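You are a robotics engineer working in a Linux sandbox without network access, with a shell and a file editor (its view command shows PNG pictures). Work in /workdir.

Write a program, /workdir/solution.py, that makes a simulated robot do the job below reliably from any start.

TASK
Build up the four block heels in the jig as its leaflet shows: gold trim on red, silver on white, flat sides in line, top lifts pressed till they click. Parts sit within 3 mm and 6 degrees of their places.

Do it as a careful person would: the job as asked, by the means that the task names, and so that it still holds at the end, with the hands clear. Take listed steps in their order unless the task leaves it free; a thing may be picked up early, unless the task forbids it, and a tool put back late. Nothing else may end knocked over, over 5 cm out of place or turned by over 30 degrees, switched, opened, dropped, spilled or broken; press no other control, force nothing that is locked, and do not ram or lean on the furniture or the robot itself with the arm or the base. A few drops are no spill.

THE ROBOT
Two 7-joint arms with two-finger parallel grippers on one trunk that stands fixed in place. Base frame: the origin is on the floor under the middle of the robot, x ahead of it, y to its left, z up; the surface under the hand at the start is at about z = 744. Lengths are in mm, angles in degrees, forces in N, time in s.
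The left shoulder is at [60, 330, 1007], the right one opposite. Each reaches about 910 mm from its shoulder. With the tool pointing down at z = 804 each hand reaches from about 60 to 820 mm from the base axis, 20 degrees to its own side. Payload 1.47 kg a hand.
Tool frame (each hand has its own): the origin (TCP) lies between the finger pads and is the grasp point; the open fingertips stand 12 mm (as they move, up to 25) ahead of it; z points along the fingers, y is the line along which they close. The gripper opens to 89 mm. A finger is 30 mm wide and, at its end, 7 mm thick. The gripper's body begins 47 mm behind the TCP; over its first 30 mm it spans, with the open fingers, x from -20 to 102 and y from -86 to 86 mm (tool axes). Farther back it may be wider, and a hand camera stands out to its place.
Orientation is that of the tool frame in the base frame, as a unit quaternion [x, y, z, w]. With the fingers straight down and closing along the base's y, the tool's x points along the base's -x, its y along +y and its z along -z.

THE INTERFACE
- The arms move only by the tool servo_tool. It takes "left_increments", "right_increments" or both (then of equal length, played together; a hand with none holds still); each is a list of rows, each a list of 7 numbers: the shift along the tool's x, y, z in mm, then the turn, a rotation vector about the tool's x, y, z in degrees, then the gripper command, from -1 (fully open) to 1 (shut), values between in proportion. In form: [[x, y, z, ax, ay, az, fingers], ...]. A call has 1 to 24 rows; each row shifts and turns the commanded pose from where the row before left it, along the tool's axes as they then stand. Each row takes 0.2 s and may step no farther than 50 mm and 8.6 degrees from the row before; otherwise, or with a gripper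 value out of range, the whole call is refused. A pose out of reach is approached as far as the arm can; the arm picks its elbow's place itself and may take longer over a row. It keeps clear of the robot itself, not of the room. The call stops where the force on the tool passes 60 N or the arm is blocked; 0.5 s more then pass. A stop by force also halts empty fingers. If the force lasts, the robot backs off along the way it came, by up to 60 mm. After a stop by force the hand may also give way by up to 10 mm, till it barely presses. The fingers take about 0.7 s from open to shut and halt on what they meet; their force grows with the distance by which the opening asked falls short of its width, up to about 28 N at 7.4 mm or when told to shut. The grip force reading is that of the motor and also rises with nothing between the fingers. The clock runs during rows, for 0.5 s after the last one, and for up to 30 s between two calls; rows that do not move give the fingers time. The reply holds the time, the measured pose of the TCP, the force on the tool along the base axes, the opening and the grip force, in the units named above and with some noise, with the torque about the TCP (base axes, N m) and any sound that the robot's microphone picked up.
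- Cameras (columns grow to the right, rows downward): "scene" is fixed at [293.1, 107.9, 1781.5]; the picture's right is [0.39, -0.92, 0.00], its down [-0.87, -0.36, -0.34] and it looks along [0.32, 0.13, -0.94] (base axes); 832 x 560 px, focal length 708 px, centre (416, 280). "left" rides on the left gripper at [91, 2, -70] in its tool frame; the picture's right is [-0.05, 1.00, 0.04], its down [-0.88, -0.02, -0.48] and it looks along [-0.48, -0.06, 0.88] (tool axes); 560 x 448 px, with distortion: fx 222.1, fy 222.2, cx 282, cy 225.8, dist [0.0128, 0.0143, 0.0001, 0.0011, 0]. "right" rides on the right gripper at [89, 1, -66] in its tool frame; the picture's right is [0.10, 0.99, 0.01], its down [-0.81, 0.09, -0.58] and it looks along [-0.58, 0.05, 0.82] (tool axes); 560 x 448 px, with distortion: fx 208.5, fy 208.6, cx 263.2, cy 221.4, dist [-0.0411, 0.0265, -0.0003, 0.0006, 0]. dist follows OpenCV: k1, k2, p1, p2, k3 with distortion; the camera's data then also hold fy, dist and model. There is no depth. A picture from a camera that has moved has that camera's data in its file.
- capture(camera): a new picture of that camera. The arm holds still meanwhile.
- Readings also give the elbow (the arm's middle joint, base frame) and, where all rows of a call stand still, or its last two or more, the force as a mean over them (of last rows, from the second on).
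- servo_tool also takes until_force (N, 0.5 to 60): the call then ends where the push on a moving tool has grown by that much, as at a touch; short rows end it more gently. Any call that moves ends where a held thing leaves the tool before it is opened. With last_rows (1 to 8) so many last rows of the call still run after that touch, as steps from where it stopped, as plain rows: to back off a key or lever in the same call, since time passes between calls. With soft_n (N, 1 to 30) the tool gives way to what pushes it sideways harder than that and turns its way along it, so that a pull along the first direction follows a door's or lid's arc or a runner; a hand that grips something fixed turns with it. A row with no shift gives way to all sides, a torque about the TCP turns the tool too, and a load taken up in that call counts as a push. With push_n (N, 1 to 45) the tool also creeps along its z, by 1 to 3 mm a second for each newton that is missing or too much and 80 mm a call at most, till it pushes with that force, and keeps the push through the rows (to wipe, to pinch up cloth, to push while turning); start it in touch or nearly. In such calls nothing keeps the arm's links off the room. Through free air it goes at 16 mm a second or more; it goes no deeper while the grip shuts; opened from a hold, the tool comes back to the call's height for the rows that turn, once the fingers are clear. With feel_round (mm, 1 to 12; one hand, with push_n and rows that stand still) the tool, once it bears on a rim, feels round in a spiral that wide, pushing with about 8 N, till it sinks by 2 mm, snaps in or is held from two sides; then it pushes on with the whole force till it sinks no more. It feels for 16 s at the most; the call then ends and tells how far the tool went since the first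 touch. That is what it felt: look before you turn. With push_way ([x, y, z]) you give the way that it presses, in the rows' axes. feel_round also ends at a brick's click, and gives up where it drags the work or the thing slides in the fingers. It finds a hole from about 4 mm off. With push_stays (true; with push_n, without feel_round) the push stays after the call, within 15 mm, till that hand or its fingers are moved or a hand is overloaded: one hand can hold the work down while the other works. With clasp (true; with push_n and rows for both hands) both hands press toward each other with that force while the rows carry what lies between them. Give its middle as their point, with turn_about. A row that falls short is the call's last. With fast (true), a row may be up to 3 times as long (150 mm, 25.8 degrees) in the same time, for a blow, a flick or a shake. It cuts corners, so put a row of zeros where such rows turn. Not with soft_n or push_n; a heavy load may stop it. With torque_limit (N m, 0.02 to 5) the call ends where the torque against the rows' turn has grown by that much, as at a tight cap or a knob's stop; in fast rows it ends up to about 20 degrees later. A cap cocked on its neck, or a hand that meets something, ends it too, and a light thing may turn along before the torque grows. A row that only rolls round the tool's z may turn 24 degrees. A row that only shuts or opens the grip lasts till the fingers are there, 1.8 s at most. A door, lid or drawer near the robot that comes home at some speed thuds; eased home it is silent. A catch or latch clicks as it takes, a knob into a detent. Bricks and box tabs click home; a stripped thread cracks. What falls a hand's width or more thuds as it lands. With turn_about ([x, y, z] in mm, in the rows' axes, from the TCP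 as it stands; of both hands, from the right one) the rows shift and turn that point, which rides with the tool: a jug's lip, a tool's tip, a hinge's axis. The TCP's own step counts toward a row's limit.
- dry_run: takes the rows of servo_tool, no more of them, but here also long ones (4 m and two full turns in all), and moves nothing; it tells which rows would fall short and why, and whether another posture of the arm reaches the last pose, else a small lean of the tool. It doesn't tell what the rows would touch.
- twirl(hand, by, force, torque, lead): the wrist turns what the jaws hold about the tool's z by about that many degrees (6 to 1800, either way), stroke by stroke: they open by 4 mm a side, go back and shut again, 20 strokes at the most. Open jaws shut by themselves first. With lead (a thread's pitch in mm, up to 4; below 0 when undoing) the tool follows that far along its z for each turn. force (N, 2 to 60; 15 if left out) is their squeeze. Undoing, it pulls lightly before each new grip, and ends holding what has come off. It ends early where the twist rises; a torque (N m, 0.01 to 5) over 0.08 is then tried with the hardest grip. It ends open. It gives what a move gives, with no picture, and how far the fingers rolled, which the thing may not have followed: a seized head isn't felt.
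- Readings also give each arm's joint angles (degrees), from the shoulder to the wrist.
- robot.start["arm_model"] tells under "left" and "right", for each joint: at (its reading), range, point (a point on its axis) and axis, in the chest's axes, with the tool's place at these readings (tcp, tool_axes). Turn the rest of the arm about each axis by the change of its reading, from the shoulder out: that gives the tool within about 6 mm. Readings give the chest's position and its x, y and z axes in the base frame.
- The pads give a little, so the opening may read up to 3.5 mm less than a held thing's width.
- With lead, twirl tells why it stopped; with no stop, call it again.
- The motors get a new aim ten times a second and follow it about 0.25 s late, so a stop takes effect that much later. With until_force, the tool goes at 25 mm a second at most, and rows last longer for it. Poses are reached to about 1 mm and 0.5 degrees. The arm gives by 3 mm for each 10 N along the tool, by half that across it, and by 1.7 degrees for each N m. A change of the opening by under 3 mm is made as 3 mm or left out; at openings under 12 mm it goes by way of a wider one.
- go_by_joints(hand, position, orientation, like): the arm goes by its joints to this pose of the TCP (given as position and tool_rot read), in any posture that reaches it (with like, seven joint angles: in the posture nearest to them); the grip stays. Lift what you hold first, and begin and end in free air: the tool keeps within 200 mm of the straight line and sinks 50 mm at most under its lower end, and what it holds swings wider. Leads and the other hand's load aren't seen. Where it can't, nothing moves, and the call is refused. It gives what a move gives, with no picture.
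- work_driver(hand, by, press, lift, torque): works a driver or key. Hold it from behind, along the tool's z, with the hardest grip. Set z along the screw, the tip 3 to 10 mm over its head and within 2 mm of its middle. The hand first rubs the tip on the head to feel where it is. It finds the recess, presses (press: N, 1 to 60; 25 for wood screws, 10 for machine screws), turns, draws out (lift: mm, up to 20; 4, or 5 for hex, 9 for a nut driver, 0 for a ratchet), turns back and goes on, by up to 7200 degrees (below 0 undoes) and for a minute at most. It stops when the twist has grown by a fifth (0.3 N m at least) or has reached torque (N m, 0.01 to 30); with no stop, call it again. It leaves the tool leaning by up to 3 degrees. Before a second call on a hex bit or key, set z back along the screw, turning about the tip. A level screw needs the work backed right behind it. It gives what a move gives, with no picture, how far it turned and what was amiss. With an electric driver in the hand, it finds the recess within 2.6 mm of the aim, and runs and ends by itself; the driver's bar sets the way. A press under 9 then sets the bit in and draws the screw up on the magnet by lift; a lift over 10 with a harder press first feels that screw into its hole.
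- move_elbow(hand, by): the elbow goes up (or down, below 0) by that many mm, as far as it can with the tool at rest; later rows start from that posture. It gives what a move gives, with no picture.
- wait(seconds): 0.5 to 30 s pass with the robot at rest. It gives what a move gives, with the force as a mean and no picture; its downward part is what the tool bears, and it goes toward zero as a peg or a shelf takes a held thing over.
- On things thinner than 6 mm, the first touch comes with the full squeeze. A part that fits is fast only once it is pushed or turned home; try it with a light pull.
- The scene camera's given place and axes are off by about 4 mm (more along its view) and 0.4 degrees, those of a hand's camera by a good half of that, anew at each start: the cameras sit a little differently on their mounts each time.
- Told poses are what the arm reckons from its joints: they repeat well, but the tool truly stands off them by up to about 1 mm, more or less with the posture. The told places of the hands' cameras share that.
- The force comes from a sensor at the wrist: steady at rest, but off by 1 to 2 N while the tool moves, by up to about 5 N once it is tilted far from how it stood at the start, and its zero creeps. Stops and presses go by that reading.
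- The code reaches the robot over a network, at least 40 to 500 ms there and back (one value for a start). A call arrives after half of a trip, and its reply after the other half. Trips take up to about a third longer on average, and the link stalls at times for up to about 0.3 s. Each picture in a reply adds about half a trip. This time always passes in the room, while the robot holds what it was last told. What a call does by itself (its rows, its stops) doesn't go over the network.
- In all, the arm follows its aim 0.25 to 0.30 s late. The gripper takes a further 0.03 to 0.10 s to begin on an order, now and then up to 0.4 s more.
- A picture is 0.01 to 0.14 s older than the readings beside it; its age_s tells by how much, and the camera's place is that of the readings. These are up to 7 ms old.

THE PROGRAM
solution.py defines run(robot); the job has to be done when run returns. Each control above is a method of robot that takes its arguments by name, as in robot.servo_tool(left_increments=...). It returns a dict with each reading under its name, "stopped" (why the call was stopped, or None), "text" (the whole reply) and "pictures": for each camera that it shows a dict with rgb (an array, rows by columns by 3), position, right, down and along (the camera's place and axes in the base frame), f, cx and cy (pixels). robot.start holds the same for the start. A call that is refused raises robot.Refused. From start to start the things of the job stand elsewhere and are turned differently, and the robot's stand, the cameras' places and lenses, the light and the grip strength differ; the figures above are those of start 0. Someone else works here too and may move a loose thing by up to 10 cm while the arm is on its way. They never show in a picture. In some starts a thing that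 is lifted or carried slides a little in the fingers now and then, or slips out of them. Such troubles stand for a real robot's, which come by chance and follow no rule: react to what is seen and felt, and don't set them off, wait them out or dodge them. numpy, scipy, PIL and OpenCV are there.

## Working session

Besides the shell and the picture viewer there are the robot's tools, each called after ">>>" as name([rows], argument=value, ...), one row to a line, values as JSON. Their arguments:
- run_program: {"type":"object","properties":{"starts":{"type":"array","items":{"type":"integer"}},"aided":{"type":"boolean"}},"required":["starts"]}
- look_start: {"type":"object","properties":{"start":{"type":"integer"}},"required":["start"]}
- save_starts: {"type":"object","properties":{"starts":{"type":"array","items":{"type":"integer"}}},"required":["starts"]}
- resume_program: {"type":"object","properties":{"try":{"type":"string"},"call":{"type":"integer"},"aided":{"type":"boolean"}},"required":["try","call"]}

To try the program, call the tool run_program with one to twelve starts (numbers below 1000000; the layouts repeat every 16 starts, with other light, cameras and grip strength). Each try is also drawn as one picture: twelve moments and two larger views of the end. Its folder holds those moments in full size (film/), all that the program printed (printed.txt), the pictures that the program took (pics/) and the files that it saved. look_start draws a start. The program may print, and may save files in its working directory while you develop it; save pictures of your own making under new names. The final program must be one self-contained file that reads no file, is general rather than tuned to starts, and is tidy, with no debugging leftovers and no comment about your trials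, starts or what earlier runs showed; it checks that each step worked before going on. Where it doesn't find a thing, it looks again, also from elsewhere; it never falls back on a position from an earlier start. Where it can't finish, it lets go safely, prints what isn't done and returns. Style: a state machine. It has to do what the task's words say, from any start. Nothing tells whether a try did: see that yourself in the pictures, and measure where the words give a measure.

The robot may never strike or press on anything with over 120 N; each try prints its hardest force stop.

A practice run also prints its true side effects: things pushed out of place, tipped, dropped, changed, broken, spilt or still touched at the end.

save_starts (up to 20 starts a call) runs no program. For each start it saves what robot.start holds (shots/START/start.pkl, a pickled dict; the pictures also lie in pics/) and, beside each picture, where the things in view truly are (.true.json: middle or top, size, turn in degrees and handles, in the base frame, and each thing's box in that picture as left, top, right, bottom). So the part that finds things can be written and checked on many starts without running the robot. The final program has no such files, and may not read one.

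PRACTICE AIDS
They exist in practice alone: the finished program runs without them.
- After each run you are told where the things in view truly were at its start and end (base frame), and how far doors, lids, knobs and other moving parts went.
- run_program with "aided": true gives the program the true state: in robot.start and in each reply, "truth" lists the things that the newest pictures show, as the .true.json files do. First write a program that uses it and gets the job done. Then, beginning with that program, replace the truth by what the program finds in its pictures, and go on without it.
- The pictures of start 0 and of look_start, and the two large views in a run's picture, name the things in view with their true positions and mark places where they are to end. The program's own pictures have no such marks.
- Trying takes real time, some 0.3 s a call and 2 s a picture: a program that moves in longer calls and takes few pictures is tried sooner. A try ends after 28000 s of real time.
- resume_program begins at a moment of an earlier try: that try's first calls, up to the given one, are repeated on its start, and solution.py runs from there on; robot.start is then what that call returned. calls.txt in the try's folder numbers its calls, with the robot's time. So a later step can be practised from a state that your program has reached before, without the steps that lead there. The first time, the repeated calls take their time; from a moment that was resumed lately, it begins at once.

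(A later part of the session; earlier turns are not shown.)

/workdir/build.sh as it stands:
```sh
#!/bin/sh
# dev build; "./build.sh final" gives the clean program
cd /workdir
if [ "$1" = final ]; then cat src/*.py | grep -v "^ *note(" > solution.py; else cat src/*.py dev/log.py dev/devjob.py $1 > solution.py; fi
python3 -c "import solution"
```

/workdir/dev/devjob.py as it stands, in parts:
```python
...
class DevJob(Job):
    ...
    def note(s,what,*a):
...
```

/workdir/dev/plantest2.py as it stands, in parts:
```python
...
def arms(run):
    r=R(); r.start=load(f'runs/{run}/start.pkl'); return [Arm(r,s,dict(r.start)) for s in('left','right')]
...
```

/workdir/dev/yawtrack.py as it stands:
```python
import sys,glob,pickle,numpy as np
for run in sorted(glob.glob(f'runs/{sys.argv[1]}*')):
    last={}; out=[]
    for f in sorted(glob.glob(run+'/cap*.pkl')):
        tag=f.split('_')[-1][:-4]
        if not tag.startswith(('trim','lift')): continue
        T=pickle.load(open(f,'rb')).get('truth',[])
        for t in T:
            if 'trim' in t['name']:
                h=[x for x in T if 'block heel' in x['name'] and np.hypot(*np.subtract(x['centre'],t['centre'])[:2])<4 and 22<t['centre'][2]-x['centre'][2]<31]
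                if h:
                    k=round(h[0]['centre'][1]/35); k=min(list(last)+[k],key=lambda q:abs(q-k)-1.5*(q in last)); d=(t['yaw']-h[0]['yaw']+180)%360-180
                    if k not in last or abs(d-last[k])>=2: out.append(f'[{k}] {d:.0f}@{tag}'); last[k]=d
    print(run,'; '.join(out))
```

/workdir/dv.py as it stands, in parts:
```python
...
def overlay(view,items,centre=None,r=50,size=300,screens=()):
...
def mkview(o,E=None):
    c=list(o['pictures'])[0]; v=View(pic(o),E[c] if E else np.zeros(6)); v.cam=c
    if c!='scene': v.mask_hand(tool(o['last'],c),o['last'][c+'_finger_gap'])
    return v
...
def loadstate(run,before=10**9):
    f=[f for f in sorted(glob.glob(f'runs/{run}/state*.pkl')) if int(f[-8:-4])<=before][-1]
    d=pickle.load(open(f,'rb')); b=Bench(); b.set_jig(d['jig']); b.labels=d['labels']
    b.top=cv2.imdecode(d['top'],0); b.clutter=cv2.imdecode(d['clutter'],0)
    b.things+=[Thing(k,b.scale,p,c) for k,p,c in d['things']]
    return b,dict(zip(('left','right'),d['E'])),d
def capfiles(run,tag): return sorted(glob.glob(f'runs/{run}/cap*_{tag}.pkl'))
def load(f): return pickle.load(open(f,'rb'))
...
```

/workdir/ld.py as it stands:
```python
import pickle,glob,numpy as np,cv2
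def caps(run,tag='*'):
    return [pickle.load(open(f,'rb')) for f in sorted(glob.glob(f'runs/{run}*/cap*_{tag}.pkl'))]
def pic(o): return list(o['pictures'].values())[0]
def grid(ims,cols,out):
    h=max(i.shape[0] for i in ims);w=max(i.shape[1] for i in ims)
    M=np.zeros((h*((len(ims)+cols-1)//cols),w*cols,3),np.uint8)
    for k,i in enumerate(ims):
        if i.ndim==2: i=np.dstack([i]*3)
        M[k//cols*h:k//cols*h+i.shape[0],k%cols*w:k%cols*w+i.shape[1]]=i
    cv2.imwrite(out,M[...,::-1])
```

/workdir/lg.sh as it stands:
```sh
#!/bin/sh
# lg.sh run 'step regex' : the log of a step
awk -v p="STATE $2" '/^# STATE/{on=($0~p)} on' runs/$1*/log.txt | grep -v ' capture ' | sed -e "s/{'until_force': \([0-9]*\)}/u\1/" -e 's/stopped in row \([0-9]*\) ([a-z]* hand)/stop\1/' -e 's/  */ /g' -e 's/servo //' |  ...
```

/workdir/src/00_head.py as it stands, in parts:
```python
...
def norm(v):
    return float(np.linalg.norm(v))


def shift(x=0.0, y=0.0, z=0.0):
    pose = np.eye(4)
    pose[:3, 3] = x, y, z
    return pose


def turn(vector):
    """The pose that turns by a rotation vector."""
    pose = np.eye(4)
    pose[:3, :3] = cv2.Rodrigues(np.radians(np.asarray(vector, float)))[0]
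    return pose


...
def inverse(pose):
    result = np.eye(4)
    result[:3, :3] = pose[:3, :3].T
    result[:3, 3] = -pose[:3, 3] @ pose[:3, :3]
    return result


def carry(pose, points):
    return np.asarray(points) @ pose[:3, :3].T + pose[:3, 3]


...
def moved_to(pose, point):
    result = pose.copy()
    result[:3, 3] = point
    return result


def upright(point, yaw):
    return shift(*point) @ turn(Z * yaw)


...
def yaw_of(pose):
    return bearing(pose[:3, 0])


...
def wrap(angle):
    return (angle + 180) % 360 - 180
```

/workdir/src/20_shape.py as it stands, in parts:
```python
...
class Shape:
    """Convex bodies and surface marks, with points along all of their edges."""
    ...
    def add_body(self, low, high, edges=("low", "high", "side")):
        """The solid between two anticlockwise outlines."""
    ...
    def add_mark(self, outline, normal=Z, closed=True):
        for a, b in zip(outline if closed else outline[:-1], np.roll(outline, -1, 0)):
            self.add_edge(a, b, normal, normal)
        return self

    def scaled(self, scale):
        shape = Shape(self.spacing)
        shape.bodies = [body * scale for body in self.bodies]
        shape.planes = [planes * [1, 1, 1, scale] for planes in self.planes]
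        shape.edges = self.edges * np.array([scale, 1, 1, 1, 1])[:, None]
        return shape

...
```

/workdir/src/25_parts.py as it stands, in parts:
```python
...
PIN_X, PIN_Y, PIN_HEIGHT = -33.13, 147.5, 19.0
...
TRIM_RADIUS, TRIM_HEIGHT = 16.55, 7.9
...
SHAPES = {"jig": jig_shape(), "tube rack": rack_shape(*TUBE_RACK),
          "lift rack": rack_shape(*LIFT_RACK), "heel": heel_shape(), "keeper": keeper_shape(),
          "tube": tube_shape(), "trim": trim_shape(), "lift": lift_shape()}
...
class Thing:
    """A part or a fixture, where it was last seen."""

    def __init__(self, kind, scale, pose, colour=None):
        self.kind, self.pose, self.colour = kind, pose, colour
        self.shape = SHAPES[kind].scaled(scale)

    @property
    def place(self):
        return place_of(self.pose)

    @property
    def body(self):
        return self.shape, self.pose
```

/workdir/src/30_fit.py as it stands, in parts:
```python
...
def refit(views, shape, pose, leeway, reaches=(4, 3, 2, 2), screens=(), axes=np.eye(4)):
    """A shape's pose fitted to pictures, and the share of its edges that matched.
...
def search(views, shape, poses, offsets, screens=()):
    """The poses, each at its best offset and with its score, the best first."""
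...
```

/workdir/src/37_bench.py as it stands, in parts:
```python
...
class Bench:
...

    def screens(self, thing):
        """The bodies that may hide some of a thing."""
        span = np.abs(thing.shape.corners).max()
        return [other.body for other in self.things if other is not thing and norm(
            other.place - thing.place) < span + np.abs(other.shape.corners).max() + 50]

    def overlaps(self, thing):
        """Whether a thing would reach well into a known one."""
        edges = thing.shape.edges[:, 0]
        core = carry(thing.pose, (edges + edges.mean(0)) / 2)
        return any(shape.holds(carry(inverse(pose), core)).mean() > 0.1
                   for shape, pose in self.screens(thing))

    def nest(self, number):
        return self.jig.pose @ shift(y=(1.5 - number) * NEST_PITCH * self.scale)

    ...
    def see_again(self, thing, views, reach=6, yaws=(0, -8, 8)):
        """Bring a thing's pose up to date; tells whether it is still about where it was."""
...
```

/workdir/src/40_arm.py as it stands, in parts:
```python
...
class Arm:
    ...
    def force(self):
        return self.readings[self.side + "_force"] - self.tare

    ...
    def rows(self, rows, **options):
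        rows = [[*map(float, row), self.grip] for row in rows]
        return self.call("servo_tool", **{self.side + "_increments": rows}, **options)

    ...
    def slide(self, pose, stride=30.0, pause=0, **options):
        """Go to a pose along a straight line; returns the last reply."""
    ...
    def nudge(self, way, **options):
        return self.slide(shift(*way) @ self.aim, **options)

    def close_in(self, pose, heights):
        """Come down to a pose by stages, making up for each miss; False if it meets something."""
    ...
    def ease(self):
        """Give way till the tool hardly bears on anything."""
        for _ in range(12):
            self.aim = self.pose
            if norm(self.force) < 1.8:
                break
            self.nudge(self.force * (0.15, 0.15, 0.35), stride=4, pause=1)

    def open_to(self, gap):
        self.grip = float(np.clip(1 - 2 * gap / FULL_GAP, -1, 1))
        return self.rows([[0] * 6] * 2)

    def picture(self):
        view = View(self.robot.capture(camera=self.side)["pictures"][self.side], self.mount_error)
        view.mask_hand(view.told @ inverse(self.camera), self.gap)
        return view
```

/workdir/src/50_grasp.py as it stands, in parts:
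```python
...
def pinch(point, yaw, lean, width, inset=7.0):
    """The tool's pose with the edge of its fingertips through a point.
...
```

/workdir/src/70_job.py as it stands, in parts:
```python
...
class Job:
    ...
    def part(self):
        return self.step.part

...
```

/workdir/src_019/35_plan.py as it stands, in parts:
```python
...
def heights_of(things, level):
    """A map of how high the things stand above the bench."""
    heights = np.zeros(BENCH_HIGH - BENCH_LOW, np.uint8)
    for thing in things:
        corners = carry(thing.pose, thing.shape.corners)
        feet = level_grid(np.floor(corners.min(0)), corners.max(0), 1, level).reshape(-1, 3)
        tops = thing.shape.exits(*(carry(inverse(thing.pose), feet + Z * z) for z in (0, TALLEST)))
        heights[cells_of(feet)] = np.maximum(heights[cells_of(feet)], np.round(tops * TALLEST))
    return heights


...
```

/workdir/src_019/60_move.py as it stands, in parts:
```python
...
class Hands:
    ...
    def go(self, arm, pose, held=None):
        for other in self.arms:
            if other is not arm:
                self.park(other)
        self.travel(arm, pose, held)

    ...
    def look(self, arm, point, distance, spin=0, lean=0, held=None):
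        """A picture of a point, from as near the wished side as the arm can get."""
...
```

```bash
cd /workdir; cat > /tmp/t.py <<'E'
import sys,glob,pickle,numpy as np
for run,n in (('021_start4',4),('021_start9',2),('021_start9',4),('019_start15',2),('018_start11',1)):
    print(run,n)
    fs=sorted(glob.glob(f'runs/{run}/cap*_lift{n}-c*.pkl'))
    for f in fs:
        o=pickle.load(open(f,'rb')); T=o['truth']; side=f.split('_')[-2]; p=np.array(o['last'][side+'_position'])
        print('  ',f.split('cap')[1][:4],f.split('-')[-1][:5],*[f"{t['name'].split()[-2][:4]} {t['centre']} y{t['yaw']} t{t['tilt']};".replace('.0','') for t in T if np.hypot(*(t['centre']-p)[:2])<25 and 'keeper' not in t['name']])
E
python3 /tmp/t.py; ./lg.sh 021_start4 'lift 4' 150 | sed -n '/carry_over/,$p' | head -40
```

```text
021_start4 4
# STATE lift 4 carry_over call 578
579 985.2 go_by r p [588.6, -103.2, 875.0] F [-0.1, -0.1, -0.2] gap 35.1 27.9 
# held lift share 0.73 moved [-0.18 -0.05 0.02] turned [-0. 1.1 0.2] true-est [ 0.4 76.8 -40.6] yaw 1.6 tilt 0/1.2
# spot [ 1.15 -0.65]
# STATE lift 4 insert call 580
581 987.6 r [ 2.1 0.74 19.88] u5 p [591.1, -103.8, 855.5] F [-0.4, -0.2, 0.1] gap 35.9 27.4 
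582 988.5 r [-0.04 0.01 3. ] u5 p [591.0, -103.9, 852.5] F [-0.7, -0.1, 0.0] gap 36.5 27.8 
583 989.4 r [ 0.01 -0.05 3. ] u5 p [590.9, -103.9, 849.4] F [0.0, -0.3, -0.6] gap 36.5 28.0 
584 992.5 r [ 0.44 -0.03 17.48] u4 p [590.4, -103.4, 835.4] F [-1.4, 0.0, 0.5] gap 36.5 27.7 stop12: touch
# left 0.5795425768313862
# STATE lift 4 release call 584
585 993.8 r [0. 0. 0.] p [589.8, -104.1, 835.4] F [-0.6, 0.1, -0.3] gap 44.1 0.1 
586 995.4 r [ -0.77 -0.15 -34.99] p [590.0, -103.7, 869.7] F [-0.5, -0.1, 0.3] gap 44.1 0.1 
# STATE lift 4 check call 586
# seen lift share 0.80 moved [-0.44 0.55 0. ] turned [0. 0. 0.7] true-est [-0.6 76.6 -0.1] yaw 0.7 tilt 0/0.0
# error [ 0.71 -0.11 0. ] 0.6692464257706281
# STATE lift 4 press call 587
588 997.5 go_by r p [589.6, -103.9, 886.1] F [-0.6, -0.1, 0.3] gap 44.1 0.0 
589 999.0 r [0. 0. 0.] p [589.7, -104.0, 886.0] F [-0.6, -0.2, 0.4] gap 0.0 22.9 
590 1003.4 r [ 0. -0.01 50. ] u4 p [589.9, -104.0, 841.7] F [-0.6, -0.3, 0.6] gap 0.0 22.9 stop17: touch
591 1004.5 r [-0.71 -0.08 2.5 ] p [589.6, -104.3, 841.6] F [0.0, -0.8, 3.0] gap 0.0 21.5 
592 1005.6 r [-0.67 0.01 2.5 ] p [589.6, -104.1, 841.5] F [-1.0, -1.0, 6.9] gap 0.0 22.3 
593 1006.7 r [-0.79 -0.03 2.5 ] p [589.7, -104.0, 841.5] F [-1.0, -0.3, 9.4] gap 0.0 21.9 
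594 1007.8 r [-0.75 -0.1 2.5 ] p [589.8, -104.0, 841.4] F [-1.0, -0.9, 12.8] gap 0.0 22.1 
595 1009.0 r [-0.78 -0.04 2.5 ] p [589.8, -104.1, 841.4] F [-1.6, -0.6, 16.3] gap 0.0 21.8 
596 1010.1 r [-0.83 -0.11 2.5 ] p [589.9, -104.2, 841.3] F [-1.8, -0.6, 20.2] gap 0.0 21.6 
597 1011.2 r [-0.85 -0.12 2.5 ] p [590.0, -104.0, 841.3] F [-3.5, -0.9, 23.9] gap 0.0 22.3 
598 1012.4 r [-1.04 -0.2 2.5 ] p [590.1, -104.2, 841.1] F [-2.6, -1.2, 26.8] gap 0.0 22.2 
599 1013.5 r [-0.97 -0.11 2.5 ] p [590.2, -104.2, 841.0] F [-3.0, -1.1, 30.0] gap 0.0 22.2 
600 1014.6 r [-1. -0.15 2.5 ] p [590.1, -104.4, 840.9] F [-2.8, 0.9, 32.0] gap 0.0 21.9 
601 1015.7 r [-0.86 -0.34 2.5 ] p [590.3, -104.2, 840.8] F [-3.6, -1.3, 35.7] gap 0.0 21.6 
602 1016.8 r [-1.08 -0.16 2.5 ] p [589.8, -104.6, 840.0] F [-0.9, -0.6, 35.9] gap 0.0 21.7 heard: snap
603 1019.2 r [ 10.31 1.44 -30. ] p [589.6, -104.1, 841.1] F [-0.5, -0.1, 0.1] gap 0.0 22.8 
# left -0.6462339761931162
604 1020.5 r [ -0. 0.01 -45. ] p [589.5, -103.9, 887.5] F [-0.5, -0.2, 0.4] gap 0.0 22.5 
605 1022.0 r [0. 0. 0.] p [589.4, -104.0, 887.1] F [-0.6, -0.2, 0.2] gap 49.6 0.0 
# STATE lift 4 check call 605
# seen lift share 0.82 moved [0.61 0.54 0. ] turned [-0. -0. 0.2] true-est [-1.3 76.1 -0.1] yaw 0.5 tilt 0/0.0
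# error [1.33 0.42 0. ] 0.9179259322194135
# STATE lift 4 choose call 606Traceback (most recent call last):
  File "/tmp/t.py", line 6, in <module>
    o=pickle.load(open(f,'rb')); T=o['truth']; side=f.split('_')[-2]; p=np.array(o['last'][side+'_position'])
                                                                                 ~~~~~~~~~^^^^^^^^^^^^^^^^^^
KeyError: 'lift4-carry_position'
```

```bash
cd /workdir && sed -i "s/side=f.split('_')\[-2\]/side=list(o['pictures'])[0]/" /tmp/t.py && python3 /tmp/t.py
```

```text
021_start4 4
   0580 carry trim [591, -105, 804] y-89 t0; bloc [589, -105, 775] y-89 t0; heel [590, -105, 788] y34 t1;
   0587 check trim [590, -104, 804] y-93 t0; bloc [589, -104, 775] y-89 t0; heel [590, -104, 788] y36 t1;
   0606 check trim [589, -104, 804] y-93 t0; bloc [589, -104, 775] y-89 t0; heel [589, -104, 788] y36 t0;
021_start9 2
   0416 carry bloc [571, 34, 779] y-89 t0; heel [572, 35, 791] y-133 t2; trim [573, 35, 805] y-89 t0; top [572, 33, 848] y-90 t3;
   0428 check bloc [570, 34, 779] y-87 t0; heel [570, 34, 791] y-144 t0; trim [571, 34, 805] y-90 t0; top [571, 34, 808] y-93 t0;
   0430 check bloc [570, 34, 779] y-87 t0; heel [570, 34, 791] y-144 t0; trim [571, 34, 805] y-90 t0; top [571, 34, 808] y-93 t0;
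   0432 check bloc [570, 34, 779] y-87 t0; heel [570, 34, 791] y-144 t0; trim [571, 34, 805] y-90 t0; top [571, 34, 808] y-93 t0;
   0449 check bloc [570, 34, 779] y-87 t0; heel [570, 34, 791] y-144 t0; trim [570, 34, 805] y-91 t0; top [571, 34, 807] y-93 t0;
   0451 check bloc [570, 34, 779] y-87 t0; heel [570, 34, 791] y-144 t0; trim [570, 34, 805] y-91 t0; top [571, 34, 807] y-93 t0;
   0453 check bloc [570, 34, 779] y-87 t0; heel [570, 34, 791] y-144 t0; trim [570, 34, 805] y-91 t0; top [571, 34, 807] y-93 t0;
021_start9 4
   0530 carry bloc [573, -105, 779] y-89 t0; heel [573, -105, 791] y175 t1; trim [572, -105, 805] y-90 t0; top [571, -105, 846] y-90 t4;
   0540 check bloc [571, -104, 779] y-87 t0; heel [571, -104, 791] y-177 t1; trim [571, -104, 805] y-82 t0;
   0542 check bloc [571, -104, 779] y-87 t0; heel [571, -104, 791] y-177 t1; trim [571, -104, 805] y-82 t0;
   0544 check bloc [571, -104, 779] y-87 t0; heel [571, -104, 791] y-177 t1; trim [571, -104, 805] y-82 t0;
   0586 carry bloc [571, -104, 779] y-87 t0; heel [571, -104, 791] y-177 t1; trim [571, -104, 805] y-82 t0; top [573, -105, 848] y-90 t3;
   0601 check bloc [570, -104, 779] y-89 t0; heel [571, -104, 791] y169 t0; trim [571, -104, 805] y-84 t0; top [571, -104, 808] y-90 t0;
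   0615 check bloc [570, -105, 779] y-89 t0; heel [571, -105, 791] y169 t0; trim [571, -105, 805] y-84 t0; top [571, -105, 807] y-90 t0;
019_start15 2
   0558 carry bloc [674, 34, 774] y-89 t0; heel [674, 34, 786] y-108 t1; trim [674, 35, 800] y-87 t0; top [675, 35, 842] y-87 t3;
   0569 check bloc [674, 35, 774] y-89 t0; trim [675, 35, 800] y-86 t0; top [675, 35, 803] y-88 t0;
   0587 check bloc [674, 35, 774] y-89 t0; trim [674, 35, 800] y-85 t0; top [674, 35, 802] y-88 t0;
018_start11 1
   0366 carry bloc [557, 471, 780] y-85 t0; heel [558, 471, 792] y127 t0; trim [558, 471, 806] y-85 t0; top [558, 470, 850] y-85 t1;
   0373 check bloc [557, 471, 780] y-85 t0; heel [558, 471, 792] y127 t1; trim [559, 471, 806] y-83 t0; top [558, 471, 810] y-86 t0;
   0384 check bloc [557, 470, 780] y-85 t0; heel [557, 471, 792] y127 t1; trim [558, 470, 806] y-83 t0; top [557, 470, 809] y-86 t0;
```

```bash
cd /workdir && ls runs/021_start9/state* | tail -1 && cat > r.py <<'E'

RESUME="/workdir/runs/021_start9/state0615.pkl"
class DevJob(DevJob):
    def choose(s):
        b=s.bench
        def tell(tag,p):
            s.arm.picture(); print(tag,round(s.arm.gap,1),s.arm.force.round(1),*[f"{t['name'].split()[-2][:4]} {t['centre']} y{t['yaw']};".replace('.0','') for t in s.robot.truth if np.hypot(*(t['centre']-p)[:2])<25 and 'keeper' not in t['name']])
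        for n,dy in ((3,0),(1,0),(2,8),(2,0)):
            arm=s.arm=s.hands.arms[1]; part=s.steps[13+n].part; w=33*b.scale
            tool=moved_to(b.nest(n),part.place)@turn(Z*dy)@pinch(-Z*4.5,90,0,w)
            s.hands.go(arm,shift(z=40)@tool); arm.open_to(w+9); tell(f'before {n} {dy}',part.place)
            arm.close_in(tool,(16,6,0)); arm.open_to(0); tell('shut',part.place)
            arm.rows([[0]*6]*10); tell('wait',part.place)
            arm.ease(); arm.open_to(w+8); tell('open',part.place)
            arm.open_to(0); tell('shut',part.place); arm.ease(); arm.open_to(w+8); arm.nudge(Z*40); tell('after',part.place)
        return None
E
./build.sh r.py
```

```text
runs/021_start9/state0615.pkl
```

>>> resume_program(try="021_start9", call=615, aided=true)

```text
start 9: the program ran to its end; ended at 1227 s after 75 calls; force stops 0; side effects: none; picture: runs/022_start9/film.png
truly, at the start (base frame, mm): keeper bar middle [649.0, 28.0, 752.0], turned -86.0 degrees; red block heel middle [499.0, 219.0, 768.0], turned 6.0 degrees; steel heel tube middle [744.0, 181.0, 768.0], turned -84.0 degrees; gold trim plate middle [475.0, 63.0, 750.0], turned 137.0 degrees; red block heel middle [557.0, 246.0, 768.0], turned 171.0 degrees; steel heel tube middle [749.0, 151.0, 768.0], turned -105.0 degrees; gold trim plate middle [606.0, -209.0, 750.0], turned 164.0 degrees; white block heel middle [399.0, -65.0, 768.0], turned 20.0 degrees; steel heel tube middle [755.0, 121.0, 768.0], turned 140.0 degrees; silver trim plate middle [661.0, 307.0, 750.0], turned -160.0 degrees; white block heel middle [437.0, 9.0, 768.0], turned -132.0 degrees; steel heel tube middle [761.0, 90.0, 768.0], turned -180.0 degrees; silver trim plate middle [519.0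, -333.0, 750.0], turned -23.0 degrees; top lift middle [583.0, 190.0, 754.0], turned -172.0 degrees; top lift middle [751.0, -316.0, 754.0], turned -73.0 degrees; top lift middle [466.0, -218.0, 754.0], turned 43.0 degrees
truly, at the end (base frame, mm): keeper bar middle [538.0, -1.0, 764.0], turned -89.0 degrees; red block heel middle [570.0, 34.0, 779.0], turned -86.0 degrees; gold trim plate middle [570.0, 103.0, 805.0], turned -89.0 degrees; red block heel middle [569.0, 103.0, 779.0], turned -89.0 degrees; gold trim plate middle [570.0, 34.0, 805.0], turned -90.0 degrees; white block heel middle [573.0, -105.0, 779.0], turned -89.0 degrees; silver trim plate middle [572.0, -35.0, 805.0], turned -89.0 degrees; white block heel middle [572.0, -35.0, 779.0], turned -89.0 degrees; silver trim plate middle [574.0, -105.0, 805.0], turned -86.0 degrees; top lift middle [570.0, 103.0, 807.0], turned -91.0 degrees; top lift middle [573.0, -105.0, 808.0], turned -89.0 degrees; top lift middle [570.0, 34.0, 807.0], turned -92.0 degrees; top lift middle [572.0, -36.0, 808.0], turned -89.0 degrees; top lift rack middle [746.0, -101.0, 759.0], turned -98.0 degrees; tube rack middle [752.0, 137.0, 756.0], turned -79.0 degrees; heel leaflet middle [908.0, -37.0, 890.0], turned -91.0 degrees
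y-90;
shut 32.7 [-0.9 -0.6  3.7] bloc [573, -105, 779] y-89; trim [574, -105, 805] y-86; top [574, -104, 808] y-90;
wait 32.7 [-0.9 -0.6  3.8] bloc [573, -105, 779] y-89; trim [574, -105, 805] y-86; top [574, -104, 808] y-90;
open 40.8 [-0.1 -0.3  0. ] bloc [573, -105, 779] y-89; trim [574, -105, 805] y-86; top [573, -105, 808] y-89;
shut 32.7 [-0.1 -0.2  0. ] bloc [573, -105, 779] y-89; trim [574, -105, 805] y-86; top [573, -105, 808] y-89;
after 40.5 [ 0.5 -0.3 -0.1] bloc [573, -105, 779] y-89; trim [574, -105, 805] y-86; top [573, -105, 808] y-89;
before 1 0 40.8 [0.  0.1 0.2] bloc [570, 34, 779] y-87; trim [570, 34, 805] y-91; top [571, 34, 807] y-93;
shut 33.5 [ 0.3 -0.1  0.4] bloc [570, 34, 779] y-87; trim [571, 34, 805] y-90; top [571, 34, 807] y-92;
wait 33.5 [0.3 0.  0.3] bloc [570, 34, 779] y-87; trim [571, 34, 805] y-90; top [571, 34, 807] y-92;
open 40.5 [0.4 0.  0.3] bloc [570, 34, 779] y-87; trim [571, 34, 805] y-90; top [571, 34, 807] y-92;
shut 33.5 [ 0.3 -0.1  0.4] bloc [570, 34, 779] y-86; trim [571, 34, 805] y-90; top [571, 34, 807] y-92;
after 41.3 [ 0.4  0.1 -0.2] bloc [570, 34, 779] y-86; trim [570, 34, 805] y-90; top [570, 34, 807] y-92;
before 2 8 41.3 [ 0.3  0.1 -0.3] trim [572, -35, 805] y-89; bloc [571, -35, 779] y-89; top [572, -35, 807] y-89;
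shut 34.3 [-2.4 -1.7  2.2] trim [573, -35, 805] y-88; bloc [572, -35, 780] y-88; top [573, -35, 807] y-88;
wait 34.3 [-2.  -1.5  4.3] trim [574, -34, 805] y-87; bloc [572, -35, 780] y-89; top [574, -34, 809] y-87;
open 41.3 [ 0.4 -0.1 -0.3] trim [573, -35, 805] y-88; bloc [572, -35, 779] y-89; top [572, -35, 808] y-79;
shut 32.7 [ 0.1 -0.1  0.1] trim [573, -35, 805] y-88; bloc [572, -35, 780] y-89; top [573, -35, 809] y-81;
after 40.8 [ 0.2  0.2 -0.2] trim [573, -35, 805] y-88; bloc [572, -35, 779] y-89; top [573, -35, 808] y-82;
before 2 0 40.8 [ 0.1  0.1 -0.1] trim [573, -35, 805] y-88; bloc [572, -35, 779] y-89; top [573, -35, 808] y-82;
shut 32.7 [0.  0.3 2.9] trim [575, -35, 806] y-89; bloc [573, -35, 780] y-89; top [574, -35, 810] y-90;
wait 32.7 [-0.5  0.3  3.1] trim [575, -35, 806] y-89; bloc [573, -35, 780] y-89; top [574, -35, 810] y-90;
open 41.3 [0.2 0.2 0.2] trim [573, -35, 805] y-89; bloc [572, -36, 779] y-89; top [572, -35, 808] y-89;
shut 32.7 [-1.   0.4  1.4] trim [573, -35, 805] y-89; bloc [572, -35, 780] y-89; top [574, -35, 809] y-89;
after 41.6 [ 0.1  0.2 -0.5] trim [572, -35, 805] y-89; bloc [572, -35, 779] y-89; top [572, -36, 808] y-89;
All four heels are built up.
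```

```bash
cd /workdir; cat > r.py <<'E'

RESUME="/workdir/runs/021_start9/state0615.pkl"
class DevJob(DevJob):
    def choose(s):
        b=s.bench
        def tell(tag,p):
            s.arm.picture(); s.robot.note('TELL',tag,round(s.arm.gap,1),s.arm.force.round(1),*[f"{t['name'].split()[-2][:4]} {t['centre']} y{t['yaw']};".replace('.0','') for t in s.robot.truth if np.hypot(*(t['centre']-p)[:2])<25 and 'keeper' not in t['name']])
        arm=s.arm=s.hands.arms[1]
        def looks(n):
            for spin in(-150,-115,115,150):
                s.robot.tag=f'stack{n}s{spin}'; s.hands.look(arm,s.steps[13+n].part.place,75,spin)
            s.robot.tag='x'
        for n in range(4): looks(n)
        for n,yaw,dy in ((3,0,-5),(3,0,-6),(3,0,6),(3,90,6),(3,90,-6)):
            part=s.steps[9+n].part; w=33*b.scale; arm.picture()
            t=min([t for t in s.robot.truth if 'trim' in t['name']],key=lambda t:norm(t['centre']-part.place))
            pose=upright((t['centre'][0]-.5,t['centre'][1],part.place[2]),t['yaw']+90)
            tool=pose@pinch(Z*1.8,yaw,0,w)
            s.hands.go(arm,shift(z=40)@tool); arm.open_to(w+9); tell(f'before {yaw} {dy}',part.place)
            arm.close_in(tool,(18,6,0)); arm.open_to(0); tell('shut',part.place)
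            arm.slide(pose@turn(Z*dy)@inverse(pose)@arm.aim,1,until_force=5); tell('turned',part.place)
            arm.ease(); arm.open_to(w+8); arm.nudge(Z*40); tell('after',part.place); looks(n)
        return None
E
./build.sh r.py
```

```text
(no output)
```

>>> resume_program(try="021_start9", call=601, aided=true)

```text
start 9: the program ran to its end; ended at 1368 s after 163 calls; force stops 0; side effects: none; picture: runs/023_start9/film.png
truly, at the start (base frame, mm): keeper bar middle [649.0, 28.0, 752.0], turned -86.0 degrees; red block heel middle [499.0, 219.0, 768.0], turned 6.0 degrees; steel heel tube middle [744.0, 181.0, 768.0], turned -84.0 degrees; gold trim plate middle [475.0, 63.0, 750.0], turned 137.0 degrees; red block heel middle [557.0, 246.0, 768.0], turned 171.0 degrees; steel heel tube middle [749.0, 151.0, 768.0], turned -105.0 degrees; gold trim plate middle [606.0, -209.0, 750.0], turned 164.0 degrees; white block heel middle [399.0, -65.0, 768.0], turned 20.0 degrees; steel heel tube middle [755.0, 121.0, 768.0], turned 140.0 degrees; silver trim plate middle [661.0, 307.0, 750.0], turned -160.0 degrees; white block heel middle [437.0, 9.0, 768.0], turned -132.0 degrees; steel heel tube middle [761.0, 90.0, 768.0], turned -180.0 degrees; silver trim plate middle [519.0, -333.0, 750.0], turned -23.0 degrees; top lift middle [583.0, 190.0, 754.0], turned -172.0 degrees; top lift middle [751.0, -316.0, 754.0], turned -73.0 degrees; top lift middle [466.0, -218.0, 754.0], turned 43.0 degrees
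truly, at the end (base frame, mm): keeper bar middle [538.0, -1.0, 764.0], turned -89.0 degrees; red block heel middle [570.0, 34.0, 779.0], turned -87.0 degrees; gold trim plate middle [570.0, 103.0, 805.0], turned -89.0 degrees; red block heel middle [569.0, 103.0, 779.0], turned -89.0 degrees; gold trim plate middle [570.0, 34.0, 805.0], turned -91.0 degrees; white block heel middle [571.0, -104.0, 779.0], turned -89.0 degrees; silver trim plate middle [572.0, -35.0, 805.0], turned -89.0 degrees; white block heel middle [571.0, -35.0, 779.0], turned -89.0 degrees; silver trim plate middle [572.0, -105.0, 805.0], turned -89.0 degrees; top lift middle [570.0, 103.0, 807.0], turned -91.0 degrees; top lift middle [572.0, -104.0, 808.0], turned -88.0 degrees; top lift middle [571.0, 34.0, 807.0], turned -93.0 degrees; top lift middle [572.0, -35.0, 807.0], turned -89.0 degrees; top lift rack middle [746.0, -101.0, 759.0], turned -98.0 degrees; tube rack middle [752.0, 137.0, 756.0], turned -79.0 degrees; heel leaflet middle [908.0, -37.0, 890.0], turned -91.0 degrees
All four heels are built up.
```

```bash
cd /workdir && grep TELL runs/023_start9/log.txt | cut -c8-; cat > dev/stack.py <<'E'
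import dv,sys
from dv import *
rows=[]; out={}
for f in capfiles('023_start9','stack*'):
    b,E,d=loadstate('021_start9'); o=load(f); v=mkview(o,E); n=int(f.split('stack')[1][0]); spin=f.split('stack')[1][2:-4]
    parts=[b.things[d['steps'][k+n][0]] for k in(0,9,13)]; s=''
    for p,name in list(zip(parts,('block heel','trim','top lift')))[::-1]:
        sh=[]; dv.note=lambda *a: sh.append(a[3])
        b.see_again(p,[v],2,(0,-4,4,-8,8)); t=min([t for t in o['truth'] if name in t['name']],key=lambda t:norm(t['centre']-p.place))
        s+=f" {wrap(yaw_of(p.pose)-t['yaw']-90):4.1f}/{sh[0]*100:.0f}"
    out.setdefault(spin,[]).append(s); rows.append(overlay(v,[],parts[1].place,60,200))
for k in range(9): print(' |'.join(out[s][k] for s in out))
cv2.imwrite('v/a.png',np.vstack([np.hstack(rows[k:k+4]) for k in (4,12,20)])[...,::-1])
E
python3 -m dev.stack
```

```text
before 0 -5 40.5 [0.  0.  0.1] bloc [570, -104, 779] y-89; trim [571, -104, 805] y-84; top [571, -104, 808] y-90;
shut 33.2 [0.  0.2 0.4] bloc [570, -104, 779] y-89; trim [571, -104, 805] y-84; top [571, -104, 808] y-90;
turned 33.2 [0.2 0.1 0.1] bloc [570, -104, 779] y-89; trim [571, -104, 805] y-88; top [571, -104, 808] y-94;
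after 41.3 [ 0.   0.2 -0.1] bloc [570, -104, 779] y-89; trim [571, -104, 805] y-88; top [571, -104, 808] y-94;
before 0 -6 41.3 [ 0.  -0.1 -0.1] bloc [570, -104, 779] y-89; trim [571, -104, 805] y-88; top [571, -104, 808] y-94;
shut 32.7 [ 0.1 -0.2  0.2] bloc [571, -104, 779] y-89; trim [571, -105, 805] y-88; top [571, -104, 808] y-90;
turned 32.7 [ 0.3 -0.3  0. ] bloc [571, -104, 779] y-89; trim [571, -104, 805] y-94; top [571, -105, 808] y-96;
after 40.8 [ 0.2 -0.1 -0.5] bloc [571, -104, 779] y-89; trim [571, -105, 805] y-94; top [571, -105, 808] y-96;
before 0 6 40.8 [-0.1 -0.1  0.2] bloc [571, -104, 779] y-89; trim [571, -105, 805] y-94; top [571, -105, 808] y-96;
shut 32.7 [0.1 0.  0.3] bloc [571, -104, 779] y-89; trim [571, -105, 805] y-94; top [571, -105, 808] y-96;
turned 32.7 [ 0.3 -0.1  0.2] bloc [571, -105, 779] y-89; trim [571, -105, 805] y-89; top [571, -105, 808] y-90;
after 40.8 [ 0.3  0.1 -0.2] bloc [571, -105, 779] y-89; trim [571, -105, 805] y-89; top [571, -105, 808] y-90;
before 90 6 40.8 [0. 0. 0.] bloc [571, -105, 779] y-89; trim [571, -105, 805] y-89; top [571, -105, 808] y-90;
shut 32.7 [0.1 0.2 0.8] bloc [571, -105, 779] y-89; trim [571, -105, 805] y-89; top [571, -104, 808] y-89;
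turned 32.7 [ 0.1 -0.1  0.4] bloc [571, -105, 779] y-89; trim [571, -105, 805] y-83; top [571, -104, 808] y-83;
after 40.8 [ 0.3  0.  -0.2] bloc [571, -105, 779] y-89; trim [571, -105, 805] y-83; top [571, -104, 808] y-83;
before 90 -6 40.8 [0.  0.1 0. ] bloc [571, -105, 779] y-89; trim [571, -105, 805] y-83; top [571, -104, 808] y-83;
shut 32.7 [0.1 0.2 0.8] bloc [571, -104, 779] y-89; trim [572, -105, 805] y-83; top [571, -104, 808] y-82;
turned 32.7 [ 0.4 -0.4  2.5] bloc [571, -105, 779] y-89; trim [572, -105, 805] y-89; top [572, -104, 808] y-88;
after 40.8 [0.5 0.3 0.1] bloc [571, -104, 779] y-89; trim [572, -105, 805] y-89; top [572, -104, 808] y-88;
 -0.8/88 -0.6/0 -0.6/64 |  2.1/80 -0.6/0 -11.3/54 |  0.1/88 -0.6/0  0.0/84 |  0.2/98 -0.6/0  0.1/86
 -0.4/96  2.0/0 -1.4/70 | -0.1/88  2.0/0 -2.3/50 |  0.7/95  2.0/0  0.5/89 |  0.6/96  2.0/0 -0.4/83
 -2.0/89 -0.5/0 -7.2/63 | -0.2/85 -6.7/61 -1.9/90 |  0.4/78 -0.5/0  0.5/96 |  0.2/99 -0.5/0 -0.6/90
 -1.1/98 -5.8/0 -10.9/63 | -0.1/85  0.2/94 -1.6/48 | -0.0/83  0.4/83  1.1/94 |  1.3/97 -5.8/0 -8.4/57
 -1.9/94 -2.2/86 -10.3/57 |  0.3/84 -1.8/0  2.3/59 | -0.0/70 -1.8/0  0.9/95 |  0.1/93 -1.8/0 -10.8/59
 -0.2/98  5.4/62 -8.0/61 |  4.3/77  4.2/0  2.2/57 | -0.3/78  4.2/0  1.3/83 |  0.5/97  4.2/0 -9.2/61
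 -1.7/90 -4.9/75 -9.6/52 | -0.1/77 -0.8/0 -1.6/49 | -0.2/86 -6.4/62  1.3/93 |  0.6/99 -0.8/47  0.2/71
 -1.5/78  0.2/84 -9.0/56 | -4.3/75  0.9/95 -1.4/57 | -0.5/80 -6.8/0  1.3/84 | -0.5/98 -9.5/53 -8.5/92
 -2.0/90 -1.0/94  0.5/85 | -1.9/70  1.5/95 -3.1/88 | -1.6/86 -8.0/62  0.7/95 | -0.1/96 -3.5/69 -8.0/56
```

View /workdir/v/a.png

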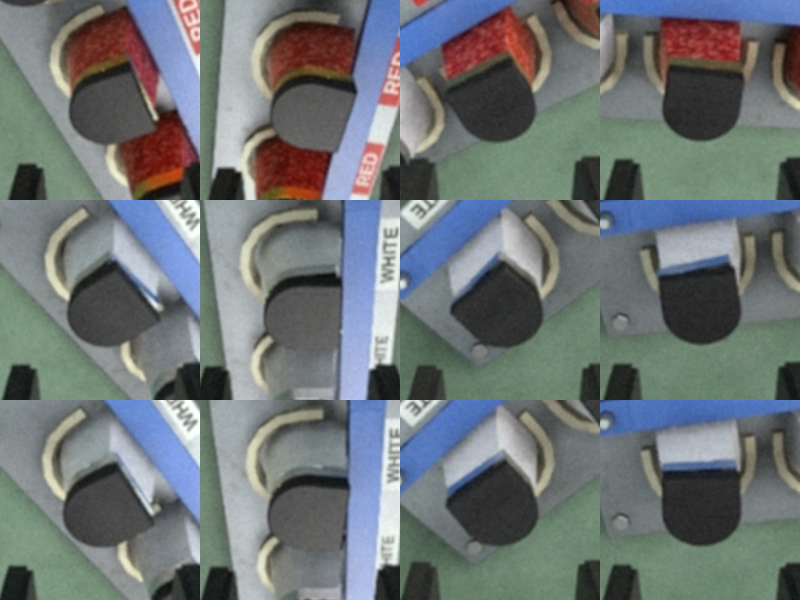

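```bash
cd /workdir; cat > dev/stack.py <<'E'
import dv,sys
from dv import *
out={}
for f in capfiles('023_start9','stack*'):
    b,E,d=loadstate('021_start9'); o=load(f); v=mkview(o,E); n=int(f.split('stack')[1][0]); spin=f.split('stack')[1][2:-4]
    p=b.things[d['steps'][9+n][0]]; t=min([t for t in o['truth'] if 'trim' in t['name']],key=lambda t:norm(t['centre']-p.place))
    edge=Shape(1.5).add_mark(np.array([(-TRIM_RADIUS,y,0) for y in(-14,14)]),closed=False).add_body(*np.split(SHAPES['trim'].bodies[0],2),[]).scaled(b.scale)
    sc,pose=search([v],edge,[p.pose@turn(Z*y) for y in range(-15,16)],np.outer(np.arange(-2,2.1,.2),p.pose[:3,0]))[0]
    p2,sh=refit([v],edge,pose,(1,1,.01,.01,.01,5),(2,2))
    p3,sh3=refit([v],p.shape,pose,(1,1,.01,.01,.01,5),(2,2),[b.things[d['steps'][13+n][0]].body])
    e=lambda q:wrap(yaw_of(q)-t['yaw']-90)
    out.setdefault(spin,[]).append(f"{e(pose):4.1f}/{sc*100:.0f} {e(p2):4.1f}/{sh*100:.0f} {e(p3):4.1f}")
for k in range(9): print(' | '.join(out[s][k] for s in('-150','115','150')))
E
python3 -m dev.stack
```

```text
-9.6/34 -9.6/0 -8.9 | -0.6/55 -0.6/100 -0.8 | -1.6/55 -0.6/100 -1.4
-4.0/51 -2.7/100 -2.1 |  1.0/49  0.8/100  0.8 | -2.0/53 -1.2/100 -0.9
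-1.5/62 -0.4/100 -0.7 |  1.5/61 -0.2/100 -0.5 |  0.5/62 -0.0/100  0.0
-8.8/54 -7.2/100 -6.6 |  4.2/58  4.0/84  3.3 |  0.2/58 -0.8/100 -1.4
-10.8/59 -8.3/100 -8.1 | -2.8/53 -2.1/89 -3.7 | -0.8/58 -1.7/100 -2.0
-4.8/58 -2.1/100 -1.7 | -1.8/57 -1.8/100 -1.7 | -0.8/61 -0.8/100 -0.8
-5.8/59 -2.8/100 -3.1 |  9.2/54  8.8/68  8.7 |  1.2/58 -0.6/100 -0.0
-5.8/53 -6.7/84 -4.6 |  3.2/57  0.5/100  0.9 |  0.2/61 -0.4/100 -0.2
 0.2/53  0.5/100 -0.2 |  3.2/52  0.9/100  0.5 |  1.2/59  0.0/100 -0.1
```

```bash
cd /workdir && python3 - <<'E'
p='src/37_bench.py'; s=open(p).read()
a=s.index('    def screens'); b=s.index('    def overlaps(')
s=s[:a]+'''    def screens(self, thing):
        """The bodies that may hide some of a thing."""
        low, high = thing.corners.min(0) - (50, 50, -1), thing.corners.max(0) + 50
        return [other.body for other in self.things if other is not thing
                and np.all((other.corners.max(0) > low) & (other.corners.min(0) < high))]

'''+s[b:]
open(p,'w').write(s)
p='src/25_parts.py'; s=open(p).read()
s=s.replace('''    @property
    def body(self):''','''    @property
    def corners(self):
        return carry(self.pose, self.shape.corners)

    @property
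    def body(self):''')
open(p,'w').write(s)
p='src/35_plan.py'; s=open(p).read()
s=s.replace("corners = carry(thing.pose, thing.shape.corners)","corners = thing.corners")
open(p,'w').write(s)
E
cat > dev/stack.py <<'E'
import dv,sys
from dv import *
out={}
for f in capfiles('023_start9','stack*'):
    b,E,d=loadstate('021_start9'); o=load(f); v=mkview(o,E); n=int(f.split('stack')[1][0]); spin=f.split('stack')[1][2:-4]
    parts=[b.things[d['steps'][k+n][0]] for k in(13,9)]; s=''
    for p,name in zip(parts,('top lift','trim')):
        sh=[]; dv.note=lambda *a: sh.append(a[3])
        b.see_again(p,[v],2.25,range(-12,13,2)); t=min([t for t in o['truth'] if name in t['name']],key=lambda t:norm(t['centre']-p.place))
        s+=f" {wrap(yaw_of(p.pose)-t['yaw']-90):4.1f}/{sh[0]*100:.0f} {(p.place-t['centre'])[:2].round(1)}"
    out.setdefault(spin,[]).append(s)
for k in range(9): print(' |'.join(out[s][k] for s in ('115','150')))
E
python3 -m dev.stack
```

```text
  0.1/90 [-1.8  1.1] -0.6/38 [1.7 0. ] |  0.3/98 [-2.2  0.3] -0.6/0 [1.7 0. ]
  0.7/95 [-2.2  1.3]  2.0/0 [3.1 0.8] |  0.5/97 [-2.4  0.3]  7.7/54 [-0.   2.1]
  0.8/77 [-1.8  1.1] -0.3/96 [-1.5  0.4] |  0.8/96 [-1.9  0.1] -0.5/0 [0.9 0.2]
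  0.2/81 [-1.2  0.8] -1.2/86 [-1.3  0.6] |  1.6/98 [-1.5  0.4] -5.8/0 [ 1.6 -0.2]
 -0.1/70 [-1.3  1. ] -1.8/0 [ 1.6 -0.2] | -0.3/89 [-1.6  0.5] -1.8/0 [ 1.6 -0.2]
 -0.3/78 [-0.8  1.6]  4.2/0 [1.6 0.8] |  0.0/97 [-0.9  1.2] -2.5/80 [2.6 0.2]
 -0.7/87 [-0.8  1.2] -0.8/0 [1.6 0.8] |  0.4/99 [-1.1  0.7] -0.8/0 [1.6 0.8]
 -0.7/82 [-0.9  0.7] -6.8/0 [1.6 0.8] | -0.5/98 [-1.2  0.3] -6.8/0 [1.6 0.8]
 -0.8/86 [-1.2  0.5]  1.9/74 [-1.2 -1.4] | -0.1/96 [-1.5  0.4] -0.8/0 [0.6 0.8]
```

```bash
cd /workdir; cat > dev/xtrack.py <<'E'
import sys
from dv import *
for run in sorted(glob.glob(f'runs/{sys.argv[1]}*')):
    f0=sorted(glob.glob(run+'/state*.pkl'))[0]; b,E,d=loadstate(run[5:],int(f0[-8:-4])); last={}; out={k:[] for k in range(4)}; end={}
    for f in sorted(glob.glob(run+'/cap*.pkl')):
        tag=f.split('_',3)[-1][:-4]
        if 'check' not in tag: continue
        for t in load(f).get('truth',[]):
            if 'keeper' in t['name']: kx=carry(inverse(b.jig.pose),t['centre'])[:2]-(PIN_X*b.scale,0)
            for k in range(4):
                e=carry(inverse(b.nest(k)),t['centre'])
                if norm(e[:2])<6:
                    end[k,t['name'].split()[-1]]=e[:2]
                    if 'block heel' in t['name'] and (k not in last or abs(e[0]-last[k])>.5): out[k].append(f'{e[0]:.1f}@{tag[:2]}{tag[4]}'); last[k]=e[0]
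    print(run,'keeper',kx.round(1))
    for k in range(4): print('   ',k+1,*out[k],'| end',*[f'{n[0]} {end[k,n][0]:.1f},{end[k,n][1]:.1f}' for n in('heel','plate','lift') if (k,n) in end])
E
python3 -m dev.xtrack 021; python3 -m dev.xtrack 018_start[08];  python3 -m dev.xtrack 018_start11
```

```text
runs/021_start1 keeper [-1.  -0.3]
    1 -1.0@he1 -3.0@tu1 | end h -3.0,-0.4 p -3.0,-0.4 l -3.0,-0.4
    2 -0.8@he2 -1.8@li2 | end h -1.8,1.1 p -0.8,1.0 l -0.8,1.0
    3 -0.7@he3 -1.7@tr3 -2.7@li3 | end h -2.7,0.5 p -2.7,0.5 l -1.7,0.5
    4 -0.6@he4 | end h -0.6,-0.1 p 0.4,-0.1
runs/021_start12 keeper [-0.2  0.2]
    1 0.7@he1 | end h 0.7,-0.3 p 1.7,-0.2
    2 -0.4@he2 -1.4@tr2 | end h -1.4,-1.1 p -1.4,-1.1
    3 0.5@he3 -0.5@tu3 | end h -0.5,0.2 p 0.4,1.3
    4 1.3@he4 | end h 1.4,-0.4
runs/021_start4 keeper [-0.2 -0.8]
    1 -1.4@he1 -0.5@li1 | end h -0.5,-0.9 p -0.5,-0.9 l -0.5,-0.9
    2 -0.3@he2 -1.3@li2 | end h -1.3,-0.7 p -0.3,-0.8 l -0.3,-0.8
    3 -0.2@he3 -1.2@li3 -0.2@li3 | end h -0.2,-0.6 p -0.2,0.4 l -0.2,-0.6
    4 -0.1@he4 -1.1@tu4 | end h -1.1,-0.5 p -1.1,-0.5
runs/021_start9 keeper [-0.5  0. ]
    1 -0.6@he1 0.4@tu1 -0.6@li1 -1.6@li1 | end h -1.6,-0.2 p -0.6,-0.2 l -0.6,-0.2
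    2 -1.1@he2 -0.1@kee -1.1@li2 | end h -1.1,0.1 p -1.1,0.1 l -0.1,0.1
    3 0.4@he3 -0.6@li3 | end h -0.6,0.4 p 0.4,0.4 l 0.4,0.4
    4 0.9@he4 -1.1@li4 -2.1@li4 | end h -2.1,-0.3 p -1.1,-0.3 l -1.1,-0.3
runs/018_start0 keeper [-0.2 -0.2]
    1 0.8@he1 -0.2@li1 | end h -0.2,-0.4 p 0.8,-0.4 l -0.2,-0.4
    2 0.1@he2 | end h 0.1,-0.5 p 0.1,-0.5 l 0.1,-0.5
    3 0.3@he3 -0.7@tu3 0.3@tr3 -0.7@li3 | end h -0.7,0.4 p -0.7,0.4 l -0.7,0.4
    4 -0.5@he4 0.5@tu4 -0.4@li4 | end h -0.5,-0.7 p 0.5,-1.7
runs/018_start8 keeper [-0.1 -0.5]
    1 -0.7@he1 0.3@tu1 -1.6@li1 | end h -1.6,0.6 p -1.6,0.6 l -0.6,0.4
    2 0.3@he2 -0.7@li2 0.3@li2 | end h 0.3,-0.8 p 0.3,-0.8 l 0.3,-0.8
    3 -0.6@he3 | end h -0.5,0.3 p -0.6,-0.7
    4 -0.6@he4 -2.4@tr4 | end h -2.4,0.4 p -2.6,-0.6 l -2.4,0.4
runs/018_start11 keeper [ 0.6 -0.2]
    1 0.0@he1 | end h -0.0,-0.1 p 1.0,-0.2 l -0.0,-0.1
    2 0.1@he2 1.1@tu2 -1.0@li2 | end h -1.0,-0.3 p 0.1,0.6 l 0.1,0.6
    3 0.1@he3 -0.9@li3 | end h -0.9,0.4 p 0.1,0.4 l 0.1,0.4
    4 0.1@he4 -0.9@li4 | end h -0.9,0.2 p 1.1,0.0 l 0.1,0.1
```

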